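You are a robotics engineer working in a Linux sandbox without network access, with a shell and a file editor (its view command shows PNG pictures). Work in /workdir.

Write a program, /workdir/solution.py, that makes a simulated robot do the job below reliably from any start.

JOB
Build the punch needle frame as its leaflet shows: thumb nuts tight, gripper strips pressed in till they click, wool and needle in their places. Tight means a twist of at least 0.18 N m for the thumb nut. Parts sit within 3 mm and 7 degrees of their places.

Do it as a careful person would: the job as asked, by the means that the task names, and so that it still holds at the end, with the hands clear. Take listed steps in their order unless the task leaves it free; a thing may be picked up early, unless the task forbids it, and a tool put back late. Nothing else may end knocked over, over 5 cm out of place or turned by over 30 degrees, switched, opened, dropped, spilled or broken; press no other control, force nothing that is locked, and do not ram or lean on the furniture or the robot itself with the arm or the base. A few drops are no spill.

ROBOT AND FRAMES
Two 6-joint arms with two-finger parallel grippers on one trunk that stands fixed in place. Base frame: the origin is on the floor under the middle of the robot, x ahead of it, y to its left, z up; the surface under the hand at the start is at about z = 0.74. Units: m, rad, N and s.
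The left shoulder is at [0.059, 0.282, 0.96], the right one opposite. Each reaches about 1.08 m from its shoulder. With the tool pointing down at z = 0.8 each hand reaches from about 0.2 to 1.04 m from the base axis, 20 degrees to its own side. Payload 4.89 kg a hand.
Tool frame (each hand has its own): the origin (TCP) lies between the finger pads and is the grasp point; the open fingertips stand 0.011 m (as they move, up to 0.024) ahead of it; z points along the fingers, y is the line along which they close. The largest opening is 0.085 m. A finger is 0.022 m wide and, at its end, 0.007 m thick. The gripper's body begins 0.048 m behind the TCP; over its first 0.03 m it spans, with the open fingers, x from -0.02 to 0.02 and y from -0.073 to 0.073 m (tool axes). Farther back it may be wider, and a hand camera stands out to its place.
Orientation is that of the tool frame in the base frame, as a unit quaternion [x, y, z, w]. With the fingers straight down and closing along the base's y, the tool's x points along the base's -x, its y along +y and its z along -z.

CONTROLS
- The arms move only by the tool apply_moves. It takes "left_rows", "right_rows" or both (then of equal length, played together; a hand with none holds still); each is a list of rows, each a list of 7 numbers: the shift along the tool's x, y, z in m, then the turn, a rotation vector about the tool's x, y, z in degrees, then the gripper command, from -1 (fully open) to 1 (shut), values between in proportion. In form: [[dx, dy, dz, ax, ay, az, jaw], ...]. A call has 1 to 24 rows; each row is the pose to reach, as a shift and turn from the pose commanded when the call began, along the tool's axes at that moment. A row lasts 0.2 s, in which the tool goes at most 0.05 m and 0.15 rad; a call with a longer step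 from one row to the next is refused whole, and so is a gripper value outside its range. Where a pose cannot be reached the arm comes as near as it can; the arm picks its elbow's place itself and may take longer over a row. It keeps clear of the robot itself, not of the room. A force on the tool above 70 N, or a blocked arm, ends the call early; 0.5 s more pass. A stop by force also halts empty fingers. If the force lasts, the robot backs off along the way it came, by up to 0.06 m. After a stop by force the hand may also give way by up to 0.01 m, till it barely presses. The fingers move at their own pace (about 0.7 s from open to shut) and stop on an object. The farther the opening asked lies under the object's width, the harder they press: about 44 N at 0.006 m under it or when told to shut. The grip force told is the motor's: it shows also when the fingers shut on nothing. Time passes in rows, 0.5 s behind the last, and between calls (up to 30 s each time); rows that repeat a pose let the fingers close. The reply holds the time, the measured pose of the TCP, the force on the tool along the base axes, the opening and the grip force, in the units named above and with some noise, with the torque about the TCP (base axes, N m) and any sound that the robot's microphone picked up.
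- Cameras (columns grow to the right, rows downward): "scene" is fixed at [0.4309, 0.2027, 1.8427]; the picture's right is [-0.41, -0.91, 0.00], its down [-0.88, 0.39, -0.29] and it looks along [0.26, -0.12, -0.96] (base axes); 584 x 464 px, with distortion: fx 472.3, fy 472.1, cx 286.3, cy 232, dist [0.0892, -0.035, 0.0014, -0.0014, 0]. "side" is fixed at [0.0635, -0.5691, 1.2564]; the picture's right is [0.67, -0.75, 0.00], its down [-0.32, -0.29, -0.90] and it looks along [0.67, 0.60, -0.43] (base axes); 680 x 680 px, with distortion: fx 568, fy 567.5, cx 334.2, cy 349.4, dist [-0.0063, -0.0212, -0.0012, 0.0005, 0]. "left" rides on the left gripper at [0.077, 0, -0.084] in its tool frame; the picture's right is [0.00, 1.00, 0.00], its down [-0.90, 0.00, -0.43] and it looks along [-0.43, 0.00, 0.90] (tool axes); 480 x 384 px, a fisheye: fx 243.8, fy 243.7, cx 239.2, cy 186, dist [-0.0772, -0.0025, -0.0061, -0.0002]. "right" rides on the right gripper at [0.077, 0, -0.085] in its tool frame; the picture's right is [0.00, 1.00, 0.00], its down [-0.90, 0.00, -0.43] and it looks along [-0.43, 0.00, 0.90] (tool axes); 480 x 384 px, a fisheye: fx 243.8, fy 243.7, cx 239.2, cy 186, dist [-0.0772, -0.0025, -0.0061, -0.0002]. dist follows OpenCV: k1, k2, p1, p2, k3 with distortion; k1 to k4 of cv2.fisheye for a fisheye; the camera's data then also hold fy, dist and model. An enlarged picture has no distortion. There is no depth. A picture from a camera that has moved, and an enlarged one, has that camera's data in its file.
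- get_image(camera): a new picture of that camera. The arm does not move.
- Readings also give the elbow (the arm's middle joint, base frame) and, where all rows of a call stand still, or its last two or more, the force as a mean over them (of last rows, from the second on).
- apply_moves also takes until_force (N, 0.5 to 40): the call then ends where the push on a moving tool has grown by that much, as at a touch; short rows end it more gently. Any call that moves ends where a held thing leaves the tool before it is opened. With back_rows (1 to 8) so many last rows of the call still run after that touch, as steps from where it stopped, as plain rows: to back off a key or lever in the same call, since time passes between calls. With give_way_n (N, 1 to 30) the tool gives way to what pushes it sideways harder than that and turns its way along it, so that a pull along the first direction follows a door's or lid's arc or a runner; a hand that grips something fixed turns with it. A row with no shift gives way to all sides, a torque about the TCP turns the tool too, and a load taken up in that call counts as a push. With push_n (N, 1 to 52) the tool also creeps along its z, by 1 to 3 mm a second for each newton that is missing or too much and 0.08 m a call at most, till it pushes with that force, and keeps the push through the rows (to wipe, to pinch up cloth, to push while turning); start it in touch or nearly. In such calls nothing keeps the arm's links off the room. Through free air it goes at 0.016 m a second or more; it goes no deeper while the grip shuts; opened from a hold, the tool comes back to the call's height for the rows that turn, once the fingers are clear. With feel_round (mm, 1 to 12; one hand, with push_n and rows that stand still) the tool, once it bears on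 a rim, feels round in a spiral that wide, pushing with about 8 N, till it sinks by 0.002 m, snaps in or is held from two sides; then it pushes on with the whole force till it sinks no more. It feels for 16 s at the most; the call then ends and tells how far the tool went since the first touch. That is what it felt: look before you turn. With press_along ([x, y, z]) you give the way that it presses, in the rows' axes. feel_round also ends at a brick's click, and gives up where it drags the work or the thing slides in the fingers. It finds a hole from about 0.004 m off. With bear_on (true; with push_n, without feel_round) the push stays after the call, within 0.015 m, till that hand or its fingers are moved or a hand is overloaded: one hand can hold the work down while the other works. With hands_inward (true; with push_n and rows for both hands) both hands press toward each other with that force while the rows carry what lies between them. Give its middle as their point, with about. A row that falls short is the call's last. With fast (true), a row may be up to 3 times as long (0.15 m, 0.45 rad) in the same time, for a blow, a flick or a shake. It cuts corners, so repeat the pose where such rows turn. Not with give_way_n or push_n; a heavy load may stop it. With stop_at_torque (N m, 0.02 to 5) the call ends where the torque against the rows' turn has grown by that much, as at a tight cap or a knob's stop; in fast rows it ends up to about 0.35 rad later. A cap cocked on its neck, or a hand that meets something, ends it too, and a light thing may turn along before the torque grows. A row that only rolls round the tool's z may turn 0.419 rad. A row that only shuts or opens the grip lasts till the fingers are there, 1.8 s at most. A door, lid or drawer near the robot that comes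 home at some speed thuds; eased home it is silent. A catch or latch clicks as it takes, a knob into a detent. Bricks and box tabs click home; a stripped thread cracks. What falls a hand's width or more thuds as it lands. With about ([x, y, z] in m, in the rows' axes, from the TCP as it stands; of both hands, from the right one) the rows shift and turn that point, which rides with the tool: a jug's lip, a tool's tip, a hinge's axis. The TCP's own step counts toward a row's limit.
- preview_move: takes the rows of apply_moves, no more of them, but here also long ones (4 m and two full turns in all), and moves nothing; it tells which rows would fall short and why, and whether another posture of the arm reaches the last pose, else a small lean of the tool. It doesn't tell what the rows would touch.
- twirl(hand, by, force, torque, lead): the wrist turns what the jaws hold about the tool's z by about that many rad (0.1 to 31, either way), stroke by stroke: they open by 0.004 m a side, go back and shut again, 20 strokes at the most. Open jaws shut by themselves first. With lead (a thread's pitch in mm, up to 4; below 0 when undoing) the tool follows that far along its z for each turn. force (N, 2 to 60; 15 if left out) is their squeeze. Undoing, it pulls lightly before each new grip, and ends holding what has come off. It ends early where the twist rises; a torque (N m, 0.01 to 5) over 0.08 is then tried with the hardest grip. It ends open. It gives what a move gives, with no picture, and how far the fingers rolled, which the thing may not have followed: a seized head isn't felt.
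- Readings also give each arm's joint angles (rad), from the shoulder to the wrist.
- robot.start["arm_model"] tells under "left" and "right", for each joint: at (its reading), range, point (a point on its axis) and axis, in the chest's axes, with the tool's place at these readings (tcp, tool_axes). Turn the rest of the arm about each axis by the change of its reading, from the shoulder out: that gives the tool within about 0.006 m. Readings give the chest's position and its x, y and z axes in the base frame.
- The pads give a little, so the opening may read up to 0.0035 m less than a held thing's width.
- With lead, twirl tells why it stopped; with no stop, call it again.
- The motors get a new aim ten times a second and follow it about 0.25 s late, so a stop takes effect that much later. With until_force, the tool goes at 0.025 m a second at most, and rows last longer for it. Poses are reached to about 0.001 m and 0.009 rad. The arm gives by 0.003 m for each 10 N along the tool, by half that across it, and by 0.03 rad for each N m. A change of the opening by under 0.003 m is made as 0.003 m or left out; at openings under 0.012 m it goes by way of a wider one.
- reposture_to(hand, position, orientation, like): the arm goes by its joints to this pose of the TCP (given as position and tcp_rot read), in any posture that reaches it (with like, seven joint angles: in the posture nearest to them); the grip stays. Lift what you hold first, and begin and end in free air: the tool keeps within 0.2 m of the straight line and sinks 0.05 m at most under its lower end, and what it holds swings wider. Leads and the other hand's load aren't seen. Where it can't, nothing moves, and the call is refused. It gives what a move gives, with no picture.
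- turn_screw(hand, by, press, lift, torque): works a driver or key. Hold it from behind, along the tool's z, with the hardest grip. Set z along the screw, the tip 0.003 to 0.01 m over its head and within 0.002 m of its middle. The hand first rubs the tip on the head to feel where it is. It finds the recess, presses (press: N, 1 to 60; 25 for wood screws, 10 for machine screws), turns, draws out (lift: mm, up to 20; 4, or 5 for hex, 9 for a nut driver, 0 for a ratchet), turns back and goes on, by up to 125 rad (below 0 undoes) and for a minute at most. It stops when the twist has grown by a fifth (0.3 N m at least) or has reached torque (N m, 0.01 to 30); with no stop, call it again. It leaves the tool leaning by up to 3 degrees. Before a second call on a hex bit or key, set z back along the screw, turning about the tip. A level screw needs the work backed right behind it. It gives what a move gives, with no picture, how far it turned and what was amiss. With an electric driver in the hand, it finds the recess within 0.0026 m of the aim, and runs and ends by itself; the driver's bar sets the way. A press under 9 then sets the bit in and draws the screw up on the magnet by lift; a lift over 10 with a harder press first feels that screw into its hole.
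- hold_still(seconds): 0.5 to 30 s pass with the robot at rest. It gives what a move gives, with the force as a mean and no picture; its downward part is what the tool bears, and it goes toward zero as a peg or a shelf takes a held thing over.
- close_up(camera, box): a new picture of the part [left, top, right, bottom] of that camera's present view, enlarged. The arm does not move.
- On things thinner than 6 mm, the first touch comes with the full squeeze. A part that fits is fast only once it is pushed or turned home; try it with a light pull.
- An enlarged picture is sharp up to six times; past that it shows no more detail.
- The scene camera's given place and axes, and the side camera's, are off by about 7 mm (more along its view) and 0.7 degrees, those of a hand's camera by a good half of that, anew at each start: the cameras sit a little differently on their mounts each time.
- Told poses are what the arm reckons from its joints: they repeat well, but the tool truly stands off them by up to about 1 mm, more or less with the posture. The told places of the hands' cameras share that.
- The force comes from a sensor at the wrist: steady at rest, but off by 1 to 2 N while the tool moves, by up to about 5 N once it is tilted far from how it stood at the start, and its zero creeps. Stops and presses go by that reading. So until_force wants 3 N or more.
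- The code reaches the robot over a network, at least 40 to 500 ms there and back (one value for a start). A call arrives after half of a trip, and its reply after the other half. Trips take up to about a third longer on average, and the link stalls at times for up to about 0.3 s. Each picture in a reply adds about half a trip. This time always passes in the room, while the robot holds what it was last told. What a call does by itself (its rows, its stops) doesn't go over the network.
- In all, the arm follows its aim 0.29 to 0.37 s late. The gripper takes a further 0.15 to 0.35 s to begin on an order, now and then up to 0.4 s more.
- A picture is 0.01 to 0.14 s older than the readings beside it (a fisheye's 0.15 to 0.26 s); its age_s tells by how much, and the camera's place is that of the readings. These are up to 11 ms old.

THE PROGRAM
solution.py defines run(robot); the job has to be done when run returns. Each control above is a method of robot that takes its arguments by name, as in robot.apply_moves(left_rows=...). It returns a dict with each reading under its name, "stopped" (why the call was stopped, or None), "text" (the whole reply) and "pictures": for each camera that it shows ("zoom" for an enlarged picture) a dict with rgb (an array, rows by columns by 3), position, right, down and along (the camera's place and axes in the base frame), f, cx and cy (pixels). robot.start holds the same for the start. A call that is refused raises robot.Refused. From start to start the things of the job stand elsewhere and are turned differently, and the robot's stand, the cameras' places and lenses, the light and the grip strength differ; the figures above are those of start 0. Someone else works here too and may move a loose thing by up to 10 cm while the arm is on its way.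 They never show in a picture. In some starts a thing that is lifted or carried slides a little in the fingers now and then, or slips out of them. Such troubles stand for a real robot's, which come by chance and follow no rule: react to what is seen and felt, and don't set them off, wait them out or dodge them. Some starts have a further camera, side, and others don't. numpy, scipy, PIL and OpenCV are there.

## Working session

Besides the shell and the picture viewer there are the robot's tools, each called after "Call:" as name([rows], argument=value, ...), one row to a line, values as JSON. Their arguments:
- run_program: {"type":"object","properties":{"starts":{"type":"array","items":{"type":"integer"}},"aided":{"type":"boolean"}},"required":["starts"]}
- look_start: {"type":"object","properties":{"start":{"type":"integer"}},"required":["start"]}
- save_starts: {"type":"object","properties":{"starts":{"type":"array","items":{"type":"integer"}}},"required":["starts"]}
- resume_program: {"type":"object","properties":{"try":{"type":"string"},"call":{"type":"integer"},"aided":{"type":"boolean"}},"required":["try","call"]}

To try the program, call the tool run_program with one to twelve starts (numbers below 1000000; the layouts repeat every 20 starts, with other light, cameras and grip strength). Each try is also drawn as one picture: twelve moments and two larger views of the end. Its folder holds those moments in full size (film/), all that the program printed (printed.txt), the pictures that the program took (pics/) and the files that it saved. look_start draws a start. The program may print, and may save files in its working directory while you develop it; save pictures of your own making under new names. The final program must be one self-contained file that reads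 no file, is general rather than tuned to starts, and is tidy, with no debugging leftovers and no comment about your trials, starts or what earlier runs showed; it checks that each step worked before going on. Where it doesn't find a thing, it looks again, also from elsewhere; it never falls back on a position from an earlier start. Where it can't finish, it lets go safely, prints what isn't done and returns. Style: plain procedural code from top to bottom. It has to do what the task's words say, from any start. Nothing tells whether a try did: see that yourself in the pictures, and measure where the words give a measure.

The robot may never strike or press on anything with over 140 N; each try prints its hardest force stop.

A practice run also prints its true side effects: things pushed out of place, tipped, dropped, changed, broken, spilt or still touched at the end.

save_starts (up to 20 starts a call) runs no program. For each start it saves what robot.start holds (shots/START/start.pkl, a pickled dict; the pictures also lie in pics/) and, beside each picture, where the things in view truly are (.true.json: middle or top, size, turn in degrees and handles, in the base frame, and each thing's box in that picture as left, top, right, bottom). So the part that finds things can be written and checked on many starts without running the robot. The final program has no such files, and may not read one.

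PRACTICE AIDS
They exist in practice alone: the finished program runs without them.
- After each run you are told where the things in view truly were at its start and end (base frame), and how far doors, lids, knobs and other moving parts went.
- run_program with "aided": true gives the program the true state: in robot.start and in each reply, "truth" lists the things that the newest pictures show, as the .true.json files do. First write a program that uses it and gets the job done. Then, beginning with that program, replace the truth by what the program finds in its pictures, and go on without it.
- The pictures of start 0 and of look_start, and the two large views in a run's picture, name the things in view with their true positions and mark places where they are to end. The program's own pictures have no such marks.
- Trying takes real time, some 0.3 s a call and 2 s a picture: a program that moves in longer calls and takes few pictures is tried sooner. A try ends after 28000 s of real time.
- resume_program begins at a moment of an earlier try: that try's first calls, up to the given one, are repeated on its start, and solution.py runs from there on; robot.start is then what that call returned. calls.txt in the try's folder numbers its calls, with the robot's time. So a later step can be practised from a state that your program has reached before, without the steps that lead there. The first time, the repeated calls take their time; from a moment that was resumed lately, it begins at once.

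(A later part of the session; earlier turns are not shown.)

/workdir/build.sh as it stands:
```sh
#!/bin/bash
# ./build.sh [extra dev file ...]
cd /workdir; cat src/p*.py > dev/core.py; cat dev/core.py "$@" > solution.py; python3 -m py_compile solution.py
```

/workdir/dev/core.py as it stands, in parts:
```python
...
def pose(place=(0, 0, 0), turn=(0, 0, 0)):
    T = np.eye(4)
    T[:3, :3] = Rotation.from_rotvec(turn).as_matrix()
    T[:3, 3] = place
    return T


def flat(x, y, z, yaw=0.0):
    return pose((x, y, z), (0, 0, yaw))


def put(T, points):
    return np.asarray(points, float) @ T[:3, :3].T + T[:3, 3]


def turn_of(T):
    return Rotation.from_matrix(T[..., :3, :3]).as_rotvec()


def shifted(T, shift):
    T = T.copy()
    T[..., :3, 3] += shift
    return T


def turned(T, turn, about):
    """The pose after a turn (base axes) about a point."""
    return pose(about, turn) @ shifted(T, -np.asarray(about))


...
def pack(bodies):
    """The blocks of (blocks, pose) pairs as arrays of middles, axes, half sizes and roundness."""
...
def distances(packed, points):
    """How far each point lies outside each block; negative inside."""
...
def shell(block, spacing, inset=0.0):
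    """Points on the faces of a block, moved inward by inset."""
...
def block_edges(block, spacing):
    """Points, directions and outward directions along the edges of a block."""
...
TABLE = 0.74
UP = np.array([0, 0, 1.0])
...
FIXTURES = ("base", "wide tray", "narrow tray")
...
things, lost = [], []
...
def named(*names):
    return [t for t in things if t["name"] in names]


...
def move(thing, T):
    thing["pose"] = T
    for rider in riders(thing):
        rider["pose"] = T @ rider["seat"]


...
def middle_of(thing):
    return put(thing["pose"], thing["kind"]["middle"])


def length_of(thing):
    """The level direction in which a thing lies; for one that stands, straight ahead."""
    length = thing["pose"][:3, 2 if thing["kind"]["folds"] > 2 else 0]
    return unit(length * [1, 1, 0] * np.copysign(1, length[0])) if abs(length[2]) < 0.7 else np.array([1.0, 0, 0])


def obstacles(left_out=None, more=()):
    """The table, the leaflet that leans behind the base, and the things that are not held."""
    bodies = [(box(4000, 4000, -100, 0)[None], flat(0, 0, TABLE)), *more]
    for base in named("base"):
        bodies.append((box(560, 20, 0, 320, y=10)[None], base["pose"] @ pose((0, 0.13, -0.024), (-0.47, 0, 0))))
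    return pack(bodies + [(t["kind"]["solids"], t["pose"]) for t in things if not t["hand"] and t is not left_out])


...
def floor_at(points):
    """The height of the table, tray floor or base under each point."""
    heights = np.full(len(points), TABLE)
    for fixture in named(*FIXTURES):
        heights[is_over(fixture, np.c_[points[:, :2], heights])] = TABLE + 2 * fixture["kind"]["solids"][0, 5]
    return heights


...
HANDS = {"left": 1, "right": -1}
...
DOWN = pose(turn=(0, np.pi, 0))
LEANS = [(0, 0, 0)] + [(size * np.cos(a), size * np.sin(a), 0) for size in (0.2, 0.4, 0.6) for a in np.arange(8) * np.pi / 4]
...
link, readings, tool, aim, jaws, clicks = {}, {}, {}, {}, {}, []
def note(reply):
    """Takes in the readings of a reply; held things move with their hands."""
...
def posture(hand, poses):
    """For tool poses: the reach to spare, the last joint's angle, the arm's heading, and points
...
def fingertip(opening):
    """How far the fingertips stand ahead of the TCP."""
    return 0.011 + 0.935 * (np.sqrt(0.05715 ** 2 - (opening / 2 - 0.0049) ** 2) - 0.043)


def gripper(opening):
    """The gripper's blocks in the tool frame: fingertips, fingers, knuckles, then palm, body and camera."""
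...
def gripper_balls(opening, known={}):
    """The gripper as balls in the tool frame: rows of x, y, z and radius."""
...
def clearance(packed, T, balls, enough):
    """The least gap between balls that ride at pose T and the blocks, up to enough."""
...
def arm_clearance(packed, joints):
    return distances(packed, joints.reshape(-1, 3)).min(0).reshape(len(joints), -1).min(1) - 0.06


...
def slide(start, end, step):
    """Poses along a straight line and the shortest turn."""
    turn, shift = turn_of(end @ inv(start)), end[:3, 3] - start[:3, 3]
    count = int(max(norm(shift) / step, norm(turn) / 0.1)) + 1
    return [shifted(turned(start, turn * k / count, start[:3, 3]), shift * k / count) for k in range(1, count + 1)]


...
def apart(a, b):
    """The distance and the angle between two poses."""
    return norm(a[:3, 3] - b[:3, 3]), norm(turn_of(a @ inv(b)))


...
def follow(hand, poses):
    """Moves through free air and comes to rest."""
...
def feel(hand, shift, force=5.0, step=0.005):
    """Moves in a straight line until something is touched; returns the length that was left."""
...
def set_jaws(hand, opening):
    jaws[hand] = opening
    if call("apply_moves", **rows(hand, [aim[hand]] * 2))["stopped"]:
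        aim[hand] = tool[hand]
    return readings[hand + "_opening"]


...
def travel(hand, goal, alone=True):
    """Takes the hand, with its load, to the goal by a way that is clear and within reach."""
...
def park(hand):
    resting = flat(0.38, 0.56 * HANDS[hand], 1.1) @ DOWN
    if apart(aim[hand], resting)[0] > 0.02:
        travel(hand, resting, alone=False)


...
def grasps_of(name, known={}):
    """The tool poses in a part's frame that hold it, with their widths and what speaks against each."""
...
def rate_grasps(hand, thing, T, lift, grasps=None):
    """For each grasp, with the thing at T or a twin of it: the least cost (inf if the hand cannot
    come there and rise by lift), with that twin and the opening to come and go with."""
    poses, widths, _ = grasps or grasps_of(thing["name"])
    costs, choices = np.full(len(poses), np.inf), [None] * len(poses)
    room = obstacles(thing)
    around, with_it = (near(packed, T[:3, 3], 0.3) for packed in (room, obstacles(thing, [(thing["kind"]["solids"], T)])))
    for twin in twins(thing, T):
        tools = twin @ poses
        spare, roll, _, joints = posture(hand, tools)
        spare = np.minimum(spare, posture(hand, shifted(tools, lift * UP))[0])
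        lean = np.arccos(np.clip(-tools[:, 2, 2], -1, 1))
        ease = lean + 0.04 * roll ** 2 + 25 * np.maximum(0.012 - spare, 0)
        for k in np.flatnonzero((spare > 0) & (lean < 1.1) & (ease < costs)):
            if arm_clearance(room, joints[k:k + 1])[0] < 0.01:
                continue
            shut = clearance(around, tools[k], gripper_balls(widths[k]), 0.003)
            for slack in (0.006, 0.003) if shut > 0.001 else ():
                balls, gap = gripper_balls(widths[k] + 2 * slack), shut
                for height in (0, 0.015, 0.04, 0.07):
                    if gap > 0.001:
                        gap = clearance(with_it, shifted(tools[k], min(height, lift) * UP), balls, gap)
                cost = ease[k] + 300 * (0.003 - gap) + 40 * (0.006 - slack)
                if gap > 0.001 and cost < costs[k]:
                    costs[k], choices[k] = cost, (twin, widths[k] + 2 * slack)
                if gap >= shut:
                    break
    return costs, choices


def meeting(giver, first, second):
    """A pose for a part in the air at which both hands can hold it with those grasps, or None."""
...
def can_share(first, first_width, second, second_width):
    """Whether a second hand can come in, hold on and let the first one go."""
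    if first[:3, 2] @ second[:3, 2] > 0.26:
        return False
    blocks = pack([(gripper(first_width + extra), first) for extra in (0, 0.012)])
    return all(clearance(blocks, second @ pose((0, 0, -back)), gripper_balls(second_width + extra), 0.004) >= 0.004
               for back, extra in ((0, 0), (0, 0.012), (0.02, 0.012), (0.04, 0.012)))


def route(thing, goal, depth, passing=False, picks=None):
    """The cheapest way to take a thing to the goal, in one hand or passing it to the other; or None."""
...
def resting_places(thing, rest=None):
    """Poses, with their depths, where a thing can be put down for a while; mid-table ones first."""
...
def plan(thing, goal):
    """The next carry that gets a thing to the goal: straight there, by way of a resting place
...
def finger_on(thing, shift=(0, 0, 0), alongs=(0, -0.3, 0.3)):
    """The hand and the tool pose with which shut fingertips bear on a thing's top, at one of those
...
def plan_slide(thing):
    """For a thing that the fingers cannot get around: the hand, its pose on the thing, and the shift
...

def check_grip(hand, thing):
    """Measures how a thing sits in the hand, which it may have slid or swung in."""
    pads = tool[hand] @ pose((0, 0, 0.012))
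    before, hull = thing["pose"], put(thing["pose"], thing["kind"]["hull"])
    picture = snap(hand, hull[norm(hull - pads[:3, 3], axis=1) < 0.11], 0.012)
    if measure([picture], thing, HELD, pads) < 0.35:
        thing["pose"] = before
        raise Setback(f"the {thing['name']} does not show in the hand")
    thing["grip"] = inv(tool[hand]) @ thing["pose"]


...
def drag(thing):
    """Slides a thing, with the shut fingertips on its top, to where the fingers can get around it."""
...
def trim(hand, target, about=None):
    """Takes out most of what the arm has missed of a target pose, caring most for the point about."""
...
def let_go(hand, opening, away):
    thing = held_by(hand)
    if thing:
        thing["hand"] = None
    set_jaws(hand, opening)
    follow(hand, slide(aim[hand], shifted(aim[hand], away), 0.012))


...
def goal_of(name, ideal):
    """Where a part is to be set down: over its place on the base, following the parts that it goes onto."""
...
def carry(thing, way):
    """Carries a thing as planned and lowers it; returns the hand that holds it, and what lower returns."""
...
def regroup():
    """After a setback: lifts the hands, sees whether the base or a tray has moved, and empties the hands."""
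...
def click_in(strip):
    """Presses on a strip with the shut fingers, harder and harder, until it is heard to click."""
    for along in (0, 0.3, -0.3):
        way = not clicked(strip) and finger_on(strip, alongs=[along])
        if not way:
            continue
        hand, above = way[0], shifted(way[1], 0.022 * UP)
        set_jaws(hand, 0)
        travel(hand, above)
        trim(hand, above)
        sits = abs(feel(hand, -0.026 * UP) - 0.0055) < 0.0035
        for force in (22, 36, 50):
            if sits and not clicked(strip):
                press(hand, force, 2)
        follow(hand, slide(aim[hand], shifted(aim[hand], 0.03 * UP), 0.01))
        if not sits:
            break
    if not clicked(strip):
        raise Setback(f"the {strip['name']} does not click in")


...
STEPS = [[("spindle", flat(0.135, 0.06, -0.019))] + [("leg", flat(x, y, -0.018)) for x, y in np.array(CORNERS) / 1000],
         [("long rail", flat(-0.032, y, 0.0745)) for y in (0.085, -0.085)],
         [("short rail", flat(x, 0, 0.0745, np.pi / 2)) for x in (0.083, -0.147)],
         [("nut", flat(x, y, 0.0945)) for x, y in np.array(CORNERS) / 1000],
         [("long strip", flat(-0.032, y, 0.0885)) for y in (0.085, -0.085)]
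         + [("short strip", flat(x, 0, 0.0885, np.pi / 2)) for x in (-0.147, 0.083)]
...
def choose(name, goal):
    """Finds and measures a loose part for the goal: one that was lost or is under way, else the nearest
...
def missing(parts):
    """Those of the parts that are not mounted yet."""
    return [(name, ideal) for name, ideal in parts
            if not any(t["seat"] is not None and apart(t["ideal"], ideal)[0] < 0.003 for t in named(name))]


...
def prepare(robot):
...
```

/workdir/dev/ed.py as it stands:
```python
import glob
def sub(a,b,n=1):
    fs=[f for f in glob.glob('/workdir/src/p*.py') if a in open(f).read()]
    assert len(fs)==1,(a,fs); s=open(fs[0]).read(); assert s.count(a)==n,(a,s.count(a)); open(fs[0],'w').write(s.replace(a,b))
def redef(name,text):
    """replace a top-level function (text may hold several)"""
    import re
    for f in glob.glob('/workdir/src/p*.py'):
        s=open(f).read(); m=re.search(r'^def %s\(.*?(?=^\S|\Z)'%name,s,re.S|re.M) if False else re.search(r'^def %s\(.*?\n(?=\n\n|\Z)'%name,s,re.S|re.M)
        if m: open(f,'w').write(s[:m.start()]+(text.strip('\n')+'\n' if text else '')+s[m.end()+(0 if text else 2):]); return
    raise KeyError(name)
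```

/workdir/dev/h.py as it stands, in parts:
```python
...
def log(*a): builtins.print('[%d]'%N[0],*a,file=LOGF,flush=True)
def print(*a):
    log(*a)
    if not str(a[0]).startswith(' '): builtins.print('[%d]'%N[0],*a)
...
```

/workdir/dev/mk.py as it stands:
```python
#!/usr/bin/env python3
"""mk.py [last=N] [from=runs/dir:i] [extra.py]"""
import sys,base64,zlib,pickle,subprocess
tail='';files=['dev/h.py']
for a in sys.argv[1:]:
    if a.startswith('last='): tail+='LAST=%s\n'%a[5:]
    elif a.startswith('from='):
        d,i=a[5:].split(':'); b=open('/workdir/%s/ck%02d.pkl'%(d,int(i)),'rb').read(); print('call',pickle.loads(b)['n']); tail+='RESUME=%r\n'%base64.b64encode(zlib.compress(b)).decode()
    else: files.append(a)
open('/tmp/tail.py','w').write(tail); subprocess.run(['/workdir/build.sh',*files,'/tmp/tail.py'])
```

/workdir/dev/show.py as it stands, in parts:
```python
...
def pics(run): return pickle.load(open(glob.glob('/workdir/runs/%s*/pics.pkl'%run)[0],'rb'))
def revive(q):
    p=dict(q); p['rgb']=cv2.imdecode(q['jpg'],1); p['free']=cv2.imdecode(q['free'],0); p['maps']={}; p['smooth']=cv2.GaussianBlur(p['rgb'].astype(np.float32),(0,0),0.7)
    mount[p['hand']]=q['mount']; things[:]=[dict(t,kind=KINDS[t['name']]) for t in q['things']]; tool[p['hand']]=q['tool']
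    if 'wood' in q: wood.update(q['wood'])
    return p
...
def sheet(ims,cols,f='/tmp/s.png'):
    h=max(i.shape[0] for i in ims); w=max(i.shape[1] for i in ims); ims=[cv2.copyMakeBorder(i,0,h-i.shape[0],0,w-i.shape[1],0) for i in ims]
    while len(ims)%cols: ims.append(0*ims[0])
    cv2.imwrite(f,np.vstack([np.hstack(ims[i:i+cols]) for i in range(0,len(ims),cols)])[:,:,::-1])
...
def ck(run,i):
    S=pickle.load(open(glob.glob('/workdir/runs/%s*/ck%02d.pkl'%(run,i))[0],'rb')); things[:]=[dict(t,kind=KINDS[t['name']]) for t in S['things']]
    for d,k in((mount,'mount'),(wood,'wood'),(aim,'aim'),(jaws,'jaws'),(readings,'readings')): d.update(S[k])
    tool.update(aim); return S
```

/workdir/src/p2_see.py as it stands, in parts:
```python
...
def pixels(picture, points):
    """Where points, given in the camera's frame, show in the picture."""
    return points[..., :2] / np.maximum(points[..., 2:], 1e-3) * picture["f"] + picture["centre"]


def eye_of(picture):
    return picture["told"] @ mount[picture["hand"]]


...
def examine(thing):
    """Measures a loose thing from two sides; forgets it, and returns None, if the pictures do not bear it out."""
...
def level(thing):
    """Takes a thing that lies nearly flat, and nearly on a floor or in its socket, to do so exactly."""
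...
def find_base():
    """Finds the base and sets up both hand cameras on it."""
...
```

```bash
cd /workdir && cat > dev/t24.py <<'E'
import sys,time; sys.path.insert(0,'/workdir/dev')
from show import *
np.set_printoptions(precision=1,suppress=True,linewidth=200)
def desc(w):
    if not w: return None
    T=w['twin']@w['grasp']; return (w['hand'],'pass' if w['second'] else '','cost %.2f lean %d open %.0f'%(w['cost'],np.degrees(np.arccos(-T[2,2].clip(-1,1)))+.5,w['opening']*1e3),w['grasp'][:3,3]*1e3,w['goal'][:3,3]*1e3)
def case(th,ideal):
    t=time.time(); g=goal_of(th['name'],ideal); w=plan(th,g); print(th['name'],th['pose'][:3,3]*1e3,'plan',desc(w),'%.0fs'%(time.time()-t))
    if not w:
        t=time.time(); s=plan_slide(th); print('  slide',s and (s[0],s[1][:3,3]*1e3,s[1][:3,2],s[2]*1e3),'%.0fs'%(time.time()-t))
        if s: th['pose']=shifted(th['pose'],s[2]); print('  then',desc(plan(th,g)))
ck('021_start76',99); case([t for t in named('long strip') if t['seat'] is None][0],STEPS[4][0][1])
S=ck('021_start76',13); fr=[t for t in things if t['seat'] is not None]
ck('021_start72',0); b=named('base')[0]; things[:]=[t for t in things if t['name'] not in ('leg','spindle','nut','long rail','short rail')]+fr; move(b,b['pose'])
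for t in named('short strip'): case(t,STEPS[4][2][1])
ck('021_start73',99); case([t for t in named('nut') if t['seat'] is None][0],STEPS[3][0][1])
ck('021_start60',11); th=[t for t in named('nut') if t['seat'] is None][0]; th['pose']=turned(th['pose'],np.pi*th['pose'][:3,0],middle_of(th))
for k in range(4): case(th,STEPS[3][k][1]) if missing([STEPS[3][k]]) else 0
E
python3 dev/t24.py
```

```text
long strip [664.9  38.  744.6] plan None 1s
  slide None 20s
short strip [624.8  36.1 745.9] plan None 1s
  slide None 22s
short strip [ 686.8 -107.7  751.9] plan ('right', 'pass', 'cost 1.69 lean 0 open 26', array([-32. ,  22.2,   7. ]), array([794. , 354. , 853.8])) 3s
nut [912.2 394.2 738.5] plan None 0s
  slide None 3s
nut [623.2 197.3 761.4] plan ('right', '', 'cost 0.09 lean 0 open 39', array([  0. ,   0. , -12.6]), array([614.3,  62.8, 761.9])) 25s
nut [623.2 197.3 761.4] plan ('right', '', 'cost 0.09 lean 0 open 39', array([  0. ,   0. , -12.6]), array([614.3,  62.8, 761.9])) 26s
```

```bash
cd /workdir && cat > dev/t25.py <<'E'
import sys,time; sys.path.insert(0,'/workdir/dev')
from show import *
np.set_printoptions(precision=1,suppress=True,linewidth=200)
def dbg(th):
    print(middle_of(th)*1e3,th['pose'][:3,:3].round(2).tolist(),[(t['name'],t['pose'][:3,3]*1e3,np.degrees(turn_of(t['pose'])[2]).round(1)) for t in named(*FIXTURES)])
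    start, packed = th["pose"], obstacles(th); balls = np.c_[th["kind"]["hull"], 0 * th["kind"]["hull"][:, 0]]
    axes = np.array([length_of(th), np.cross(UP, length_of(th))])
    for a in (-120,-90,-60,-40,0,40):
        row=''
        for b in (-9,-6,-3,0,3,6,9):
            sh=np.array([a,b])/1e3@axes; path=slide(start,shifted(start,sh),0.005)
            c=min(clearance(packed, shifted(T, 0.003 * UP), balls, 0.002) for T in path)
            cost=min(rate_grasps(h,th,path[-1],0.05)[0].min() for h in HANDS) if c>-0.002 else 9
            row+=' | %4.1f %4.1f %s'%(c*1e3,cost,'F' if cost<9 and finger_on(th,sh) else '-')
        print(a,row)
ck('021_start76',99); dbg([t for t in named('long strip') if t['seat'] is None][0])
S=ck('021_start76',13); fr=[t for t in things if t['seat'] is not None]
ck('021_start72',0); b=named('base')[0]; things[:]=[t for t in things if t['name'] not in ('leg','spindle','nut','long rail','short rail')]+fr; move(b,b['pose'])
dbg(named('short strip')[0])
P,W,F=grasps_of('nut'); print(len(P))
for i in range(len(P)):
  if P[i][2,2]>0.8:
    for j in range(len(P)):
        if P[j][2,2]<-0.9 and can_share(P[i],W[i],P[j],W[j]): print(P[i][:3,3]*1e3,P[i][:3,2].round(2),P[j][:3,3]*1e3,P[j][:3,2].round(2),meeting('right',P[i],P[j]) is not None)
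E
python3 dev/t25.py | head -50
```

```text
[664.9  31.  744.6] [[-1.0, -0.0, 0.01], [-0.01, 0.0, -1.0], [0.0, -1.0, -0.0]] [('base', array([686.7, 211.5, 764. ]), np.float64(-90.2)), ('wide tray', array([ 631.5, -115.5,  740.7]), np.float64(-0.2)), ('narrow tray', array([489. , 207.1, 739.7]), np.float64(88.9)), ('wide tray', array([607.7, 563.6, 741. ]), np.float64(174.2))]
-120  |  1.6  inf - |  1.5  inf - | -0.1  inf - | -1.6  inf - | -1.8  inf - | -2.0  9.0 - | -5.0  9.0 -
-90  |  1.6  inf - |  1.6  inf - |  0.4  inf - | -1.6  inf - | -1.2  inf - | -2.4  9.0 - | -5.4  9.0 -
-60  |  1.6  inf - |  1.6  inf - |  1.6  inf - |  1.3  inf - |  0.3  inf - | -2.7  9.0 - | -5.7  9.0 -
-40  |  1.6  inf - |  1.6  inf - |  1.6  inf - |  1.6  inf - |  0.1  inf - | -2.9  9.0 - | -5.9  9.0 -
0  |  1.6  inf - |  1.6  inf - |  1.6  inf - |  1.6  inf - | -0.3  inf - | -3.3  9.0 - | -6.3  9.0 -
40  |  1.6  inf - |  1.6  inf - |  1.6  inf - |  1.6  inf - | -0.7  inf - | -3.7  9.0 - | -6.7  9.0 -
[624.8  29.1 745.9] [[1.0, -0.0, -0.0], [-0.0, 0.0, -1.0], [0.0, 1.0, 0.0]] [('base', array([801.5, 206.7, 763.9]), np.float64(-87.6)), ('wide tray', array([ 716.7, -114.2,  739.5]), np.float64(-0.5)), ('narrow tray', array([610.4, 210.1, 739. ]), np.float64(90.1)), ('wide tray', array([729.6, 531.3, 740. ]), np.float64(2.5))]
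-120  |  2.0  0.0 - |  2.0  0.0 - |  2.0  0.0 - |  2.0  0.0 - |  0.2  0.0 - | -2.1  9.0 - | -2.5  9.0 -
-90  |  1.4  0.0 - |  2.0  0.0 - |  2.0  0.0 - |  2.0  0.0 - | -0.2  0.0 - | -2.5  9.0 - | -2.4  9.0 -
-60  |  1.3  0.0 - |  2.0  0.0 - |  2.0  0.0 - |  2.0  0.0 - | -0.3  0.0 - | -2.4  9.0 - | -2.5  9.0 -
-40  |  1.4  1.0 - |  2.0  1.0 - |  2.0  0.9 - |  2.0  0.9 - | -0.3  0.4 - | -2.5  9.0 - | -2.3  9.0 -
0  |  1.4  inf - |  2.0  inf - |  2.0  inf - |  2.0  inf - | -0.3  inf - | -2.2  9.0 - | -1.8  inf -
40  |  1.5  inf - |  0.4  inf - | -1.0  inf - | -3.4  9.0 - | -5.9  9.0 - | -8.9  9.0 - | -9.0  9.0 -
288
```

```bash
cd /workdir && cat > dev/t26.py <<'E'
import sys,time; sys.path.insert(0,'/workdir/dev')
from show import *
P=[q for q in pics('021_start65') if q['by'].startswith('check_grip') and any(t['hand'] and t['name']=='nut' for t in q['things'])]
ims=[]
P2=[q for q in pics('021_start65') if q['by'].startswith('check_grip') and any(t['hand'] and t['name']=='spindle' for t in q['things'])]
for q,w in ((P[0],0.0255),(P2[0],0.009)):
    p=revive(q); im=cv2.resize(p['rgb'],None,fx=1.5,fy=1.5)
    for b in gripper(w)[:6]:
        e=block_edges(b,0.001)[:,:3]; e=e[e[:,0]>b[0]+b[3]-1e-5]
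        for x,y in pixels(p,put(inv(eye_of(p))@q['tool'],e)): cv2.circle(im,(int((x+.5)*1.5),int((y+.5)*1.5)),1,(0,255,0),-1)
    ims.append(im)
sheet(ims,2)
E
python3 dev/t26.py
```

```text
(no output)
```

View /tmp/s.png

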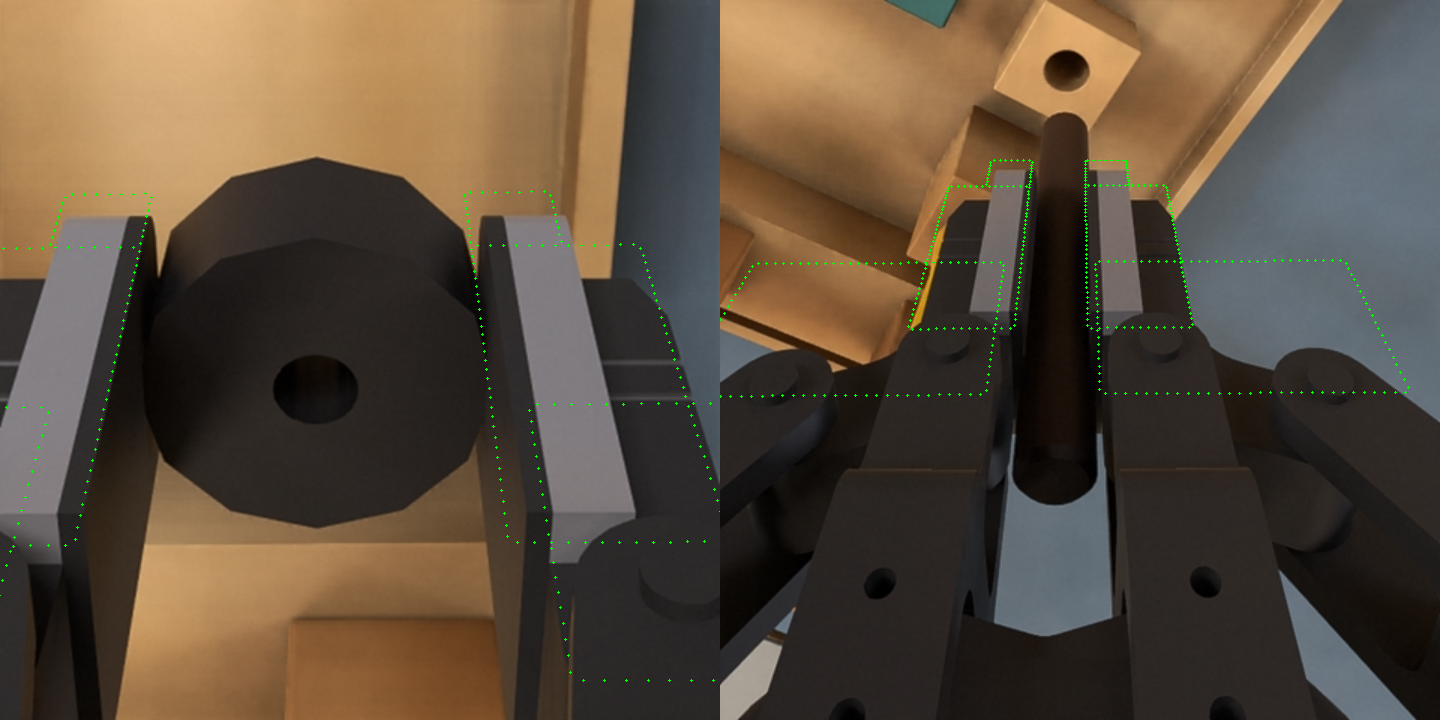

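```bash
cd /workdir && cat > dev/t25.py <<'E'
import sys,time; sys.path.insert(0,'/workdir/dev')
from show import *
np.set_printoptions(precision=1,suppress=True,linewidth=200)
def who(T,opening,th):
    out=[]
    B=gripper_balls(opening)
    for t in things:
        if t is th: continue
        d=(distances(pack([(t['kind']['solids'],t['pose'])]),put(T,B[:,:3]))-B[:,3]).min(0)
        if d.min()<0.003: out.append((t['name'],round(d.min()*1e3,1),B[d.argmin(),:3]*1e3))
    return out
ck('021_start76',99); th=[t for t in named('long strip') if t['seat'] is None][0]; level(th)
P,W,F=grasps_of('long strip'); T=shifted(th['pose'],[-0.06,0.003,0])
for p,w in zip(P,W):
    S=T@p
    if S[2,2]<-0.99 and S[0,3]<0.56: print(S[:3,3]*1e3,S[:3,0],who(S,w+0.006,th))
S=ck('021_start76',13); fr=[t for t in things if t['seat'] is not None]
ck('021_start72',0); b=named('base')[0]; things[:]=[t for t in things if t['name'] not in ('leg','spindle','nut','long rail','short rail')]+fr; move(b,b['pose'])
th=named('short strip')[0]
for yaw in (0,np.pi/2):
    T=shifted(flat(0,0,0,yaw)@DOWN,middle_of(th)+UP*(0.006+fingertip(0))); print(who(T,0,th), posture('right',T[None])[:2])
print(finger_on(th))
E
python3 dev/t25.py | head -50
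```

```text
[546.9  33.6 766.2] [ 1.  0. -0.] [('wide tray', np.float64(0.8), array([-8.5, 20.5, 13.5]))]
[546.9  33.6 768.2] [ 1.  0. -0.] [('wide tray', np.float64(0.8), array([-8.5, 20.5, 13.5]))]
[546.9  33.6 771.7] [ 1.  0. -0.] [('wide tray', np.float64(1.3), array([-8.5, 20.5, 13.5]))]
[546.9  33.6 766.2] [-1. -0.  0.] [('wide tray', np.float64(0.8), array([  8.5, -20.5,  13.5]))]
[546.9  33.6 768.2] [-1. -0.  0.] [('wide tray', np.float64(0.8), array([  8.5, -20.5,  13.5]))]
[546.9  33.6 771.7] [-1. -0.  0.] [('wide tray', np.float64(1.3), array([  8.5, -20.5,  13.5]))]
[('narrow tray', np.float64(3.0), array([10.2,  6.2, 23.2]))] (array([0.2]), array([0.5]))
[('narrow tray', np.float64(-1.0), array([-10.2,   6.2,  23.2]))] (array([0.2]), array([-1.1]))
('left', array([[-1. , -0. ,  0.1,  0.7],
       [ 0. ,  1. ,  0.1,  0. ],
       [-0.1,  0.1, -1. ,  0.8],
       [ 0. ,  0. ,  0. ,  1. ]]))
```

```bash
cd /workdir && python3 - <<'E'
import sys; sys.path.insert(0,'dev')
from ed import *
sub('''gripper_balls(second_width + extra), 0.004) >= 0.004''','''gripper_balls(second_width + extra), 0.003) >= 0.003''')
sub('for slack in (0.006, 0.003) if shut > 0.001 else ():','for slack in (0.006, 0.003, 0.0017) if shut > 0.001 else ():')
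sub('cost = ease[k] + 300 * (0.003 - gap) + 40 * (0.006 - slack)','cost = ease[k] + 300 * (0.003 - gap) + 40 * (0.006 - slack) + 0.6 * (slack < 0.003)')
redef('finger_on','''
def finger_on(thing, shift=(0, 0, 0), alongs=(0, -0.3, 0.3), asides=(0, -0.003, 0.003, -0.006, 0.006)):
    """The hand and the tool pose with which shut fingertips bear on a thing's top, and can move by shift; or None.
    They may be off its middle by those shares of its length, and aside."""
    hull, packed, balls = put(thing["pose"], thing["kind"]["hull"]), obstacles(thing), gripper_balls(0)
    length, corners, options = length_of(thing), np.vstack([shell(block, 1.0) for block in gripper(0)[:2]]), []
    for along, aside, lean, yaw in itertools.product(alongs, asides, LEANS, np.arange(8) * np.pi / 4):
        point = middle_of(thing) + along * thing["kind"]["size"] * length
        point[2] = hull[norm((hull - point)[:, :2], axis=1) < 0.015, 2].max()
        T = pose(turn=lean) @ flat(0, 0, 0, yaw + np.arcsin(length[1])) @ DOWN
        tips = put(T, corners)
        T = shifted(T, point + aside * np.cross(UP, length) - tips[tips[:, 2] < tips[:, 2].min() + 1e-4].mean(0))
        cost = norm(lean) * (1 + 500 * abs(aside)) + abs(along) + 20 * abs(aside)
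        options += [(cost + np.dot(apart(aim[hand], T), (0.3, 0.03)), hand, T) for hand in HANDS]
    for _, hand, T in sorted(options, key=lambda option: option[0]):
        way = np.array([shifted(S, height * UP) for S in [T, *slide(T, shifted(T, shift), 0.012)] for height in (0, 0.04)])
        spare, roll, _, joints = posture(hand, way)
        if (spare.min() > 0.005 and np.abs(roll).max() < 2.4 and arm_clearance(packed, joints).min() > 0.01
                and all(clearance(packed, S, balls, 0.002) >= 0.002 for S in way)):
            return hand, T
    return None
''')
sub('finger_on(strip, alongs=[along])','finger_on(strip, alongs=[along], asides=[0])')
E
./build.sh; sed -i "s/^def case(th,ideal):/def case(th,ideal):\n    level(th)/" dev/t24.py; python3 dev/t24.py
```

```text
long strip [664.9  38.  746. ] plan None 1s
  slide ('left', array([707.8,  25.3, 769.1]), array([-0.2,  0. , -1. ]), array([-60. ,   2.6,   0. ])) 28s
  then None
short strip [624.8  36.1 746. ] plan None 1s
  slide None 67s
short strip [ 686.8 -107.7  752. ] plan ('right', 'pass', 'cost 1.69 lean 0 open 26', array([ 32. , -22.2,   7. ]), array([794. , 354. , 853.8])) 4s
nut [912.2 394.2 740. ] plan None 0s
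  slide None 10s
nut [623.2 197.3 762. ] plan ('left', 'pass', 'cost 2.91 lean 0 open 39', array([  0. ,   0. , -12.6]), array([706.4, 204.2, 864.6])) 11s
nut [623.2 197.3 762. ] plan ('right', 'pass', 'cost 2.91 lean 0 open 39', array([  0. ,   0. , -12.6]), array([716.5, -25.6, 864.7])) 12s
```

```bash
cd /workdir && cat > dev/t25.py <<'E'
import sys,time; sys.path.insert(0,'/workdir/dev')
from show import *
np.set_printoptions(precision=1,suppress=True,linewidth=200)
def who(T,opening,th):
    out=[]
    B=gripper_balls(opening)
    for t in things:
        if t is th: continue
        d=(distances(pack([(t['kind']['solids'],t['pose'])]),put(T,B[:,:3]))-B[:,3]).min(0)
        if d.min()<0.003: out.append((t['name'],round(d.min()*1e3,1),B[d.argmin(),:3]*1e3))
    return out
ck('021_start76',99); th=[t for t in named('long strip') if t['seat'] is None][0]; level(th); th['pose']=shifted(th['pose'],[-0.06,0.0026,0])
P,W,F=grasps_of('long strip'); print(len(P),[(n,i[:3,3]) for n,i in missing(STEPS[4])])
for h in HANDS:
    c=rate_grasps(h,th,th['pose'],0.05)[0]; print(h,[(P[k][:3,3]*1e3,round(c[k],2)) for k in np.flatnonzero(c<9)][:5])
    for k in (0,1): print('puts',(rate_grasps(h,th,goal_of('long strip',STEPS[4][k][1]),0.03)[0]<9).sum())
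S=ck('021_start76',13); fr=[t for t in things if t['seat'] is not None]
ck('021_start72',0); b=named('base')[0]; things[:]=[t for t in things if t['name'] not in ('leg','spindle','nut','long rail','short rail')]+fr; move(b,b['pose'])
th=named('short strip')[0]
for dx in (0,-0.02,-0.04,-0.06):
    T=shifted(DOWN,middle_of(th)+UP*(0.006+fingertip(0))+[dx,0,0]); print(who(T,0,th), posture('right',T[None])[:2], bool(finger_on(th,np.array([dx,0,0]))))
E
python3 dev/t25.py | head -50
```

```text
1640 [('long strip', array([-0. , -0.1,  0.1]))]
left [(array([-52.3,  21.4,   7. ]), np.float64(1.81)), (array([-51.3,  24.8,   7. ]), np.float64(1.71)), (array([-52.3,  21.4,   7. ]), np.float64(1.52)), (array([-51.3,  24.8,   7. ]), np.float64(1.42)), (array([-58. ,  20.2,   7. ]), np.float64(1.48))]
puts 0
puts 42
right [(array([-52.3,  21.4,   7. ]), np.float64(1.8)), (array([-51.3,  24.8,   7. ]), np.float64(1.69)), (array([-52.3,  21.4,   7. ]), np.float64(1.52)), (array([-51.3,  24.8,   7. ]), np.float64(1.42)), (array([-58. ,  20.2,   7. ]), np.float64(1.46))]
puts 0
puts 42
[('narrow tray', np.float64(3.0), array([10.2,  6.2, 23.2]))] (array([0.2]), array([0.5])) True
[('narrow tray', np.float64(3.0), array([10.2,  6.2, 23.2]))] (array([0.2]), array([0.5])) True
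[('narrow tray', np.float64(2.9), array([10.2,  6.2, 23.2]))] (array([0.2]), array([0.5])) True
[('narrow tray', np.float64(2.9), array([-6.1,  6.2, 23.2]))] (array([0.2]), array([0.5])) True
```

```bash
cd /workdir && cat >> dev/t25.py <<'E'
level(th); axes = np.array([length_of(th), np.cross(UP, length_of(th))]); print(axes.round(4).tolist())
for a in (-0.04,-0.06):
    sh=np.array([a,0])@axes; print(sh*1e3, bool(finger_on(th,sh)), min(put(t["pose"], t["kind"]["hull"])[:, 0].min() for t in named(*FIXTURES))*1e3)
    T=shifted(DOWN,middle_of(th)+UP*(0.006+fingertip(0)))
    for S in slide(T,shifted(T,sh),0.012): print(who(S,0,th),who(shifted(S,0.04*UP),0,th))
E
python3 dev/t25.py | tail -n +12
```

```text
[[1.0, -0.0039, 0.0], [0.0039, 1.0, -0.0]]
[-40.    0.2   0. ] False 560.66645674416
[('narrow tray', np.float64(2.9), array([10.2,  6.2, 23.2]))] []
[('narrow tray', np.float64(2.9), array([10.2,  6.2, 23.2]))] []
[('narrow tray', np.float64(2.8), array([10.2,  6.2, 23.2]))] []
[('narrow tray', np.float64(2.8), array([10.2,  6.2, 23.2]))] []
[-60.    0.2   0. ] False 560.66645674416
[('narrow tray', np.float64(2.9), array([10.2,  6.2, 23.2]))] []
[('narrow tray', np.float64(2.9), array([10.2,  6.2, 23.2]))] []
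[('narrow tray', np.float64(2.8), array([10.2,  6.2, 23.2]))] []
[('narrow tray', np.float64(2.7), array([ 6.1,  6.2, 23.2]))] []
[('narrow tray', np.float64(2.7), array([-6.1,  6.2, 23.2]))] []
```

```bash
cd /workdir && cat >> dev/t25.py <<'E'
packed=obstacles(th)
for S in slide(T,shifted(T,sh),0.012):
    sp,ro,_,j=posture('right',S[None]); print(clearance(packed,S,gripper_balls(0),0.002),sp,ro,arm_clearance(packed,j))
hull=put(th['pose'],th['kind']['hull']); print(hull[norm((hull - middle_of(th))[:, :2], axis=1) < 0.015, 2].max(), T[:3,3]*1e3, finger_on(th)[1][:3,3]*1e3, finger_on(th)[1][:3,2]*10)
E
python3 dev/t25.py | tail -n 6
```

```text
0.002 [0.2] [0.5] [0.1]
0.002 [0.2] [0.5] [0.1]
0.002 [0.2] [0.5] [0.1]
0.002 [0.2] [0.5] [0.1]
0.002 [0.2] [0.5] [0.1]
0.7520000000000009 [624.8  29.1 776. ] [628.3  26.1 768. ] [ -0.  -0. -10.]
```

```bash
cd /workdir && python3 - <<'E'
import sys; sys.path.insert(0,'dev')
from ed import *
sub('np.vstack([shell(block, 1.0) for block in gripper(0)[:2]])','np.vstack([shell(block, 0.05) for block in gripper(0)[:2]])')
E
./build.sh; sed -i "s/\[0\],STEPS\[4\]\[0\]\[1\])/[0],STEPS[4][1][1])/; /start60/,\$d" dev/t24.py; python3 dev/t24.py
```

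```text
long strip [664.9  38.  746. ] plan None 1s
  slide ('left', array([709.4,  25.3, 776.9]), array([-0.2,  0. , -1. ]), array([-60. ,   2.6,   0. ])) 24s
  then ('left', 'pass', 'cost 2.88 lean 0 open 17', array([-58. ,  20.2,   7. ]), array([600.9, 244.3, 854.8]))
short strip [624.8  36.1 746. ] plan None 1s
  slide ('left', array([624.8,  26.1, 776. ]), array([ 0., -0., -1.]), array([-60. ,   3.2,   0. ])) 15s
  then ('right', 'pass', 'cost 1.70 lean 0 open 26', array([ 32. , -22.2,   7. ]), array([794. , 354. , 853.8]))
short strip [ 686.8 -107.7  752. ] plan ('right', 'pass', 'cost 1.69 lean 0 open 26', array([ 32. , -22.2,   7. ]), array([794. , 354. , 853.8])) 3s
nut [912.2 394.2 740. ] plan None 0s
  slide ('left', array([908.1, 394.3, 783. ]), array([ 0.4, -0.4, -0.8]), array([-20.,  70.,   0.])) 5s
  then ('left', '', 'cost 0.01 lean 0 open 39', array([-0. ,  0. , 26.6]), array([875.4, 364.1, 864.3]))
```

```bash
cd /workdir && cat > dev/x_drag.py <<'E'
def run(robot):
    try:
        prepare(robot)
        gap=[t for t in named('long strip','short strip') if floor_at(middle_of(t)[None])[0]==TABLE]
        for th in gap:
            for k in range(4):
                th=examine(th); print('at',middle_of(th)*1e3, np.degrees(np.arcsin(length_of(th)[1])))
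                place=next(resting_places(th))
                way=route(th,*place) or route(th,*place,True)
                if way:
                    print('way',way['cost'],way['opening'])
                    try:
                        h,o,f=carry(th,way); let_go(h,o,0.04*UP); print('done',f); examine(th); break
                    except Setback as e: print('setback',e); regroup(); th=choose(th['name'],place[0])
                else:
                    global VERBOSE
                    VERBOSE=True; drag(th); VERBOSE=False; print('expect',middle_of(th)*1e3)
    except Setback as e: print('GAVE UP',e)
    except Exception: log(traceback.format_exc()); raise
    finally: pickle.dump(PICS,open('pics.pkl','wb'))
E
python3 dev/mk.py dev/x_drag.py
```

```text
(no output)
```

Call:
run_program(starts=[16,12])

```text
start 16: the program ran to its end; ended at 126 s after 35 calls; force stops 0; side effects: none; picture: runs/022_start16/film.png
truly, at the start (base frame, m): frame base middle [0.682, 0.21, 0.763], turned -90.0 degrees; frame leg middle [0.524, -0.195, 0.813], turned -90.0 degrees; frame leg middle [0.596, -0.195, 0.813], turned -90.0 degrees; frame leg middle [0.668, -0.195, 0.813], turned -90.0 degrees; frame leg middle [0.74, -0.195, 0.813], turned -90.0 degrees; long rail middle [0.615, 0.651, 0.756], turned -6.0 degrees; long rail middle [0.61, 0.593, 0.756], turned -6.0 degrees; short rail middle [0.604, 0.535, 0.756], turned -6.0 degrees; short rail middle [0.598, 0.478, 0.756], turned -6.0 degrees; wool spindle middle [0.732, -0.095, 0.791], turned -90.0 degrees; rug wool cake middle [0.487, 0.087, 0.767], turned -91.0 degrees; rug needle middle [0.732, -0.14, 0.809], turned -90.0 degrees; thumb nut middle [0.491, 0.342, 0.754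], turned -91.0 degrees; thumb nut middle [0.49, 0.284, 0.754], turned -91.0 degrees; thumb nut middle [0.489, 0.226, 0.754], turned -91.0 degrees; thumb nut middle [0.49, 0.18, 0.754], turned 144.0 degrees
truly, at the end (base frame, m): frame base middle [0.682, 0.21, 0.763], turned -90.0 degrees; frame leg middle [0.524, -0.195, 0.813], turned -90.0 degrees; frame leg middle [0.596, -0.195, 0.813], turned -90.0 degrees; frame leg middle [0.668, -0.195, 0.813], turned -90.0 degrees; frame leg middle [0.74, -0.195, 0.813], turned -90.0 degrees; long rail middle [0.615, 0.651, 0.756], turned -6.0 degrees; long rail middle [0.61, 0.593, 0.756], turned -6.0 degrees; short rail middle [0.604, 0.535, 0.756], turned -6.0 degrees; short rail middle [0.598, 0.478, 0.756], turned -6.0 degrees; wool spindle middle [0.732, -0.095, 0.791], turned -90.0 degrees; rug wool cake middle [0.487, 0.087, 0.767], turned -91.0 degrees; rug needle middle [0.732, -0.14, 0.809], turned -90.0 degrees; thumb nut middle [0.491, 0.342, 0.754], turned -91.0 degrees; thumb nut middle [0.49, 0.284, 0.754], turned -91.0 degrees; thumb nut middle [0.489, 0.226, 0.754], turned -91.0 degrees; thumb nut middle [0.49, 0.18, 0.754], turned 144.0 degrees
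[35] at [664.4  31.4 746. ] 0.244159641995155
[35] GAVE UP there is no way to take the long strip

start 12: the program ran to its end; ended at 232 s after 89 calls; force stops 0; side effects: none; picture: runs/022_start12/film.png
truly, at the start (base frame, m): frame base middle [0.801, 0.206, 0.763], turned -88.0 degrees; frame leg middle [0.607, -0.198, 0.813], turned -91.0 degrees; frame leg middle [0.679, -0.199, 0.813], turned -91.0 degrees; frame leg middle [0.751, -0.2, 0.813], turned -91.0 degrees; frame leg middle [0.823, -0.201, 0.813], turned -91.0 degrees; long rail middle [0.725, 0.618, 0.756], turned 2.0 degrees; long rail middle [0.728, 0.56, 0.756], turned 2.0 degrees; short rail middle [0.73, 0.502, 0.756], turned 2.0 degrees; short rail middle [0.733, 0.445, 0.756], turned 2.0 degrees; wool spindle middle [0.817, -0.101, 0.791], turned -91.0 degrees; rug wool cake middle [0.61, 0.09, 0.767], turned -90.0 degrees; rug needle middle [0.816, -0.146, 0.809], turned -91.0 degrees; thumb nut middle [0.61, 0.345, 0.754], turned -90.0 degrees; thumb nut middle [0.624, 0.302, 0.754], turned -8.0 degrees; thumb nut middle [0.593, 0.186, 0.754], turned -156.0 degrees; thumb nut middle [0.553, 0.326, 0.748], turned -129.0 degrees
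truly, at the end (base frame, m): frame base middle [0.801, 0.206, 0.763], turned -88.0 degrees; frame leg middle [0.607, -0.198, 0.813], turned -91.0 degrees; frame leg middle [0.679, -0.199, 0.813], turned -91.0 degrees; frame leg middle [0.751, -0.2, 0.813], turned -91.0 degrees; frame leg middle [0.823, -0.201, 0.813], turned -91.0 degrees; long rail middle [0.725, 0.618, 0.756], turned 2.0 degrees; long rail middle [0.728, 0.56, 0.756], turned 2.0 degrees; short rail middle [0.73, 0.502, 0.756], turned 2.0 degrees; short rail middle [0.733, 0.445, 0.756], turned 2.0 degrees; wool spindle middle [0.817, -0.101, 0.791], turned -91.0 degrees; rug wool cake middle [0.61, 0.09, 0.767], turned -90.0 degrees; rug needle middle [0.816, -0.146, 0.809], turned -91.0 degrees; thumb nut middle [0.61, 0.345, 0.754], turned -90.0 degrees; thumb nut middle [0.624, 0.302, 0.754], turned -8.0 degrees; thumb nut middle [0.593, 0.186, 0.754], turned -156.0 degrees; thumb nut middle [0.553, 0.326, 0.748], turned -129.0 degrees
[36] at [625.1  30.3 745.6] -0.6671028745198926
[44] expect [565.1  31.  745.6]
[48] at [566.5  31.1 746.5] -0.3196900389641421
[48] way 1.547592321562203 0.026000000000000002
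[83] done True
```

```bash
cd /workdir && cat > dev/x_prof.py <<'E'
def run(robot):
    link.update(robot=robot, cameras=robot.start["pictures"]); note(robot.start)
    for hand in HANDS: aim[hand], jaws[hand] = tool[hand], readings[hand + "_opening"]
    for hand in HANDS: park(hand); set_jaws(hand, 0.02)
    base=find_base(); h='right'; set_jaws(h,0)
    for d in (0.0,0.0065,0.008,0.009,0.01,0.011,0.012,0.013,0.014):
        T=base['pose']@flat(-0.03,-0.11-d,0.008+fingertip(0))@DOWN
        if d==0: travel(h,shifted(T,0.03*UP))
        follow(h,slide(aim[h],T,0.008)); trim(h,T)
        left=feel(h,-0.026*UP,3,0.002); P=put(inv(base['pose']),put(tool[h],[0,0,fingertip(0)]))
        print('d %.1f tipz %.1f'%((-0.11-P[1])*1e3,P[2]*1e3),left>0,readings[h+'_contact_force'])
        follow(h,slide(aim[h],T,0.008))
E
python3 dev/mk.py dev/x_prof.py
```

```text
(no output)
```

Call:
run_program(starts=[16])

```text
start 16: the program ran to its end; ended at 156 s after 70 calls; force stops 0; side effects: none; picture: runs/023_start16/film.png
truly, at the start (base frame, m): frame base middle [0.682, 0.21, 0.763], turned -90.0 degrees; frame leg middle [0.524, -0.195, 0.813], turned -90.0 degrees; frame leg middle [0.596, -0.195, 0.813], turned -90.0 degrees; frame leg middle [0.668, -0.195, 0.813], turned -90.0 degrees; frame leg middle [0.74, -0.195, 0.813], turned -90.0 degrees; long rail middle [0.615, 0.651, 0.756], turned -6.0 degrees; long rail middle [0.61, 0.593, 0.756], turned -6.0 degrees; short rail middle [0.604, 0.535, 0.756], turned -6.0 degrees; short rail middle [0.598, 0.478, 0.756], turned -6.0 degrees; wool spindle middle [0.732, -0.095, 0.791], turned -90.0 degrees; rug wool cake middle [0.487, 0.087, 0.767], turned -91.0 degrees; rug needle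 middle [0.732, -0.14, 0.809], turned -90.0 degrees; thumb nut middle [0.491, 0.342, 0.754], turned -91.0 degrees; thumb nut middle [0.49, 0.284, 0.754], turned -91.0 degrees; thumb nut middle [0.489, 0.226, 0.754], turned -91.0 degrees; thumb nut middle [0.49, 0.18, 0.754], turned 144.0 degrees
truly, at the end (base frame, m): frame base middle [0.682, 0.21, 0.763], turned -90.0 degrees; frame leg middle [0.524, -0.195, 0.813], turned -90.0 degrees; frame leg middle [0.596, -0.195, 0.813], turned -90.0 degrees; frame leg middle [0.668, -0.195, 0.813], turned -90.0 degrees; frame leg middle [0.74, -0.195, 0.813], turned -90.0 degrees; long rail middle [0.615, 0.651, 0.756], turned -6.0 degrees; long rail middle [0.61, 0.593, 0.756], turned -6.0 degrees; short rail middle [0.604, 0.535, 0.756], turned -6.0 degrees; short rail middle [0.598, 0.478, 0.756], turned -6.0 degrees; wool spindle middle [0.732, -0.095, 0.791], turned -90.0 degrees; rug wool cake middle [0.487, 0.087, 0.767], turned -91.0 degrees; rug needle middle [0.732, -0.14, 0.809], turned -90.0 degrees; thumb nut middle [0.491, 0.342, 0.754], turned -91.0 degrees; thumb nut middle [0.49, 0.284, 0.754], turned -91.0 degrees; thumb nut middle [0.489, 0.226, 0.754], turned -91.0 degrees; thumb nut middle [0.49, 0.18, 0.754], turned 144.0 degrees
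[29] d -0.9 tipz -0.5 True [0.4, 0.0, 0.4]
[34] d 6.5 tipz -6.1 True [-0.2, -0.4, 1.2]
[39] d 7.8 tipz -6.0 True [0.0, -1.2, 1.4]
[44] d 9.1 tipz -6.4 True [-0.1, -0.7, 1.2]
[49] d 10.2 tipz -6.4 True [-0.2, -0.3, 0.5]
[54] d 10.8 tipz -6.2 True [-0.8, -0.6, 0.9]
[59] d 12.5 tipz -10.6 True [-0.6, -0.3, 0.0]
[64] d 12.6 tipz -10.7 True [-0.4, -0.5, -0.1]
[69] d 14.0 tipz -17.7 False [-0.3, -0.5, -0.4]
```

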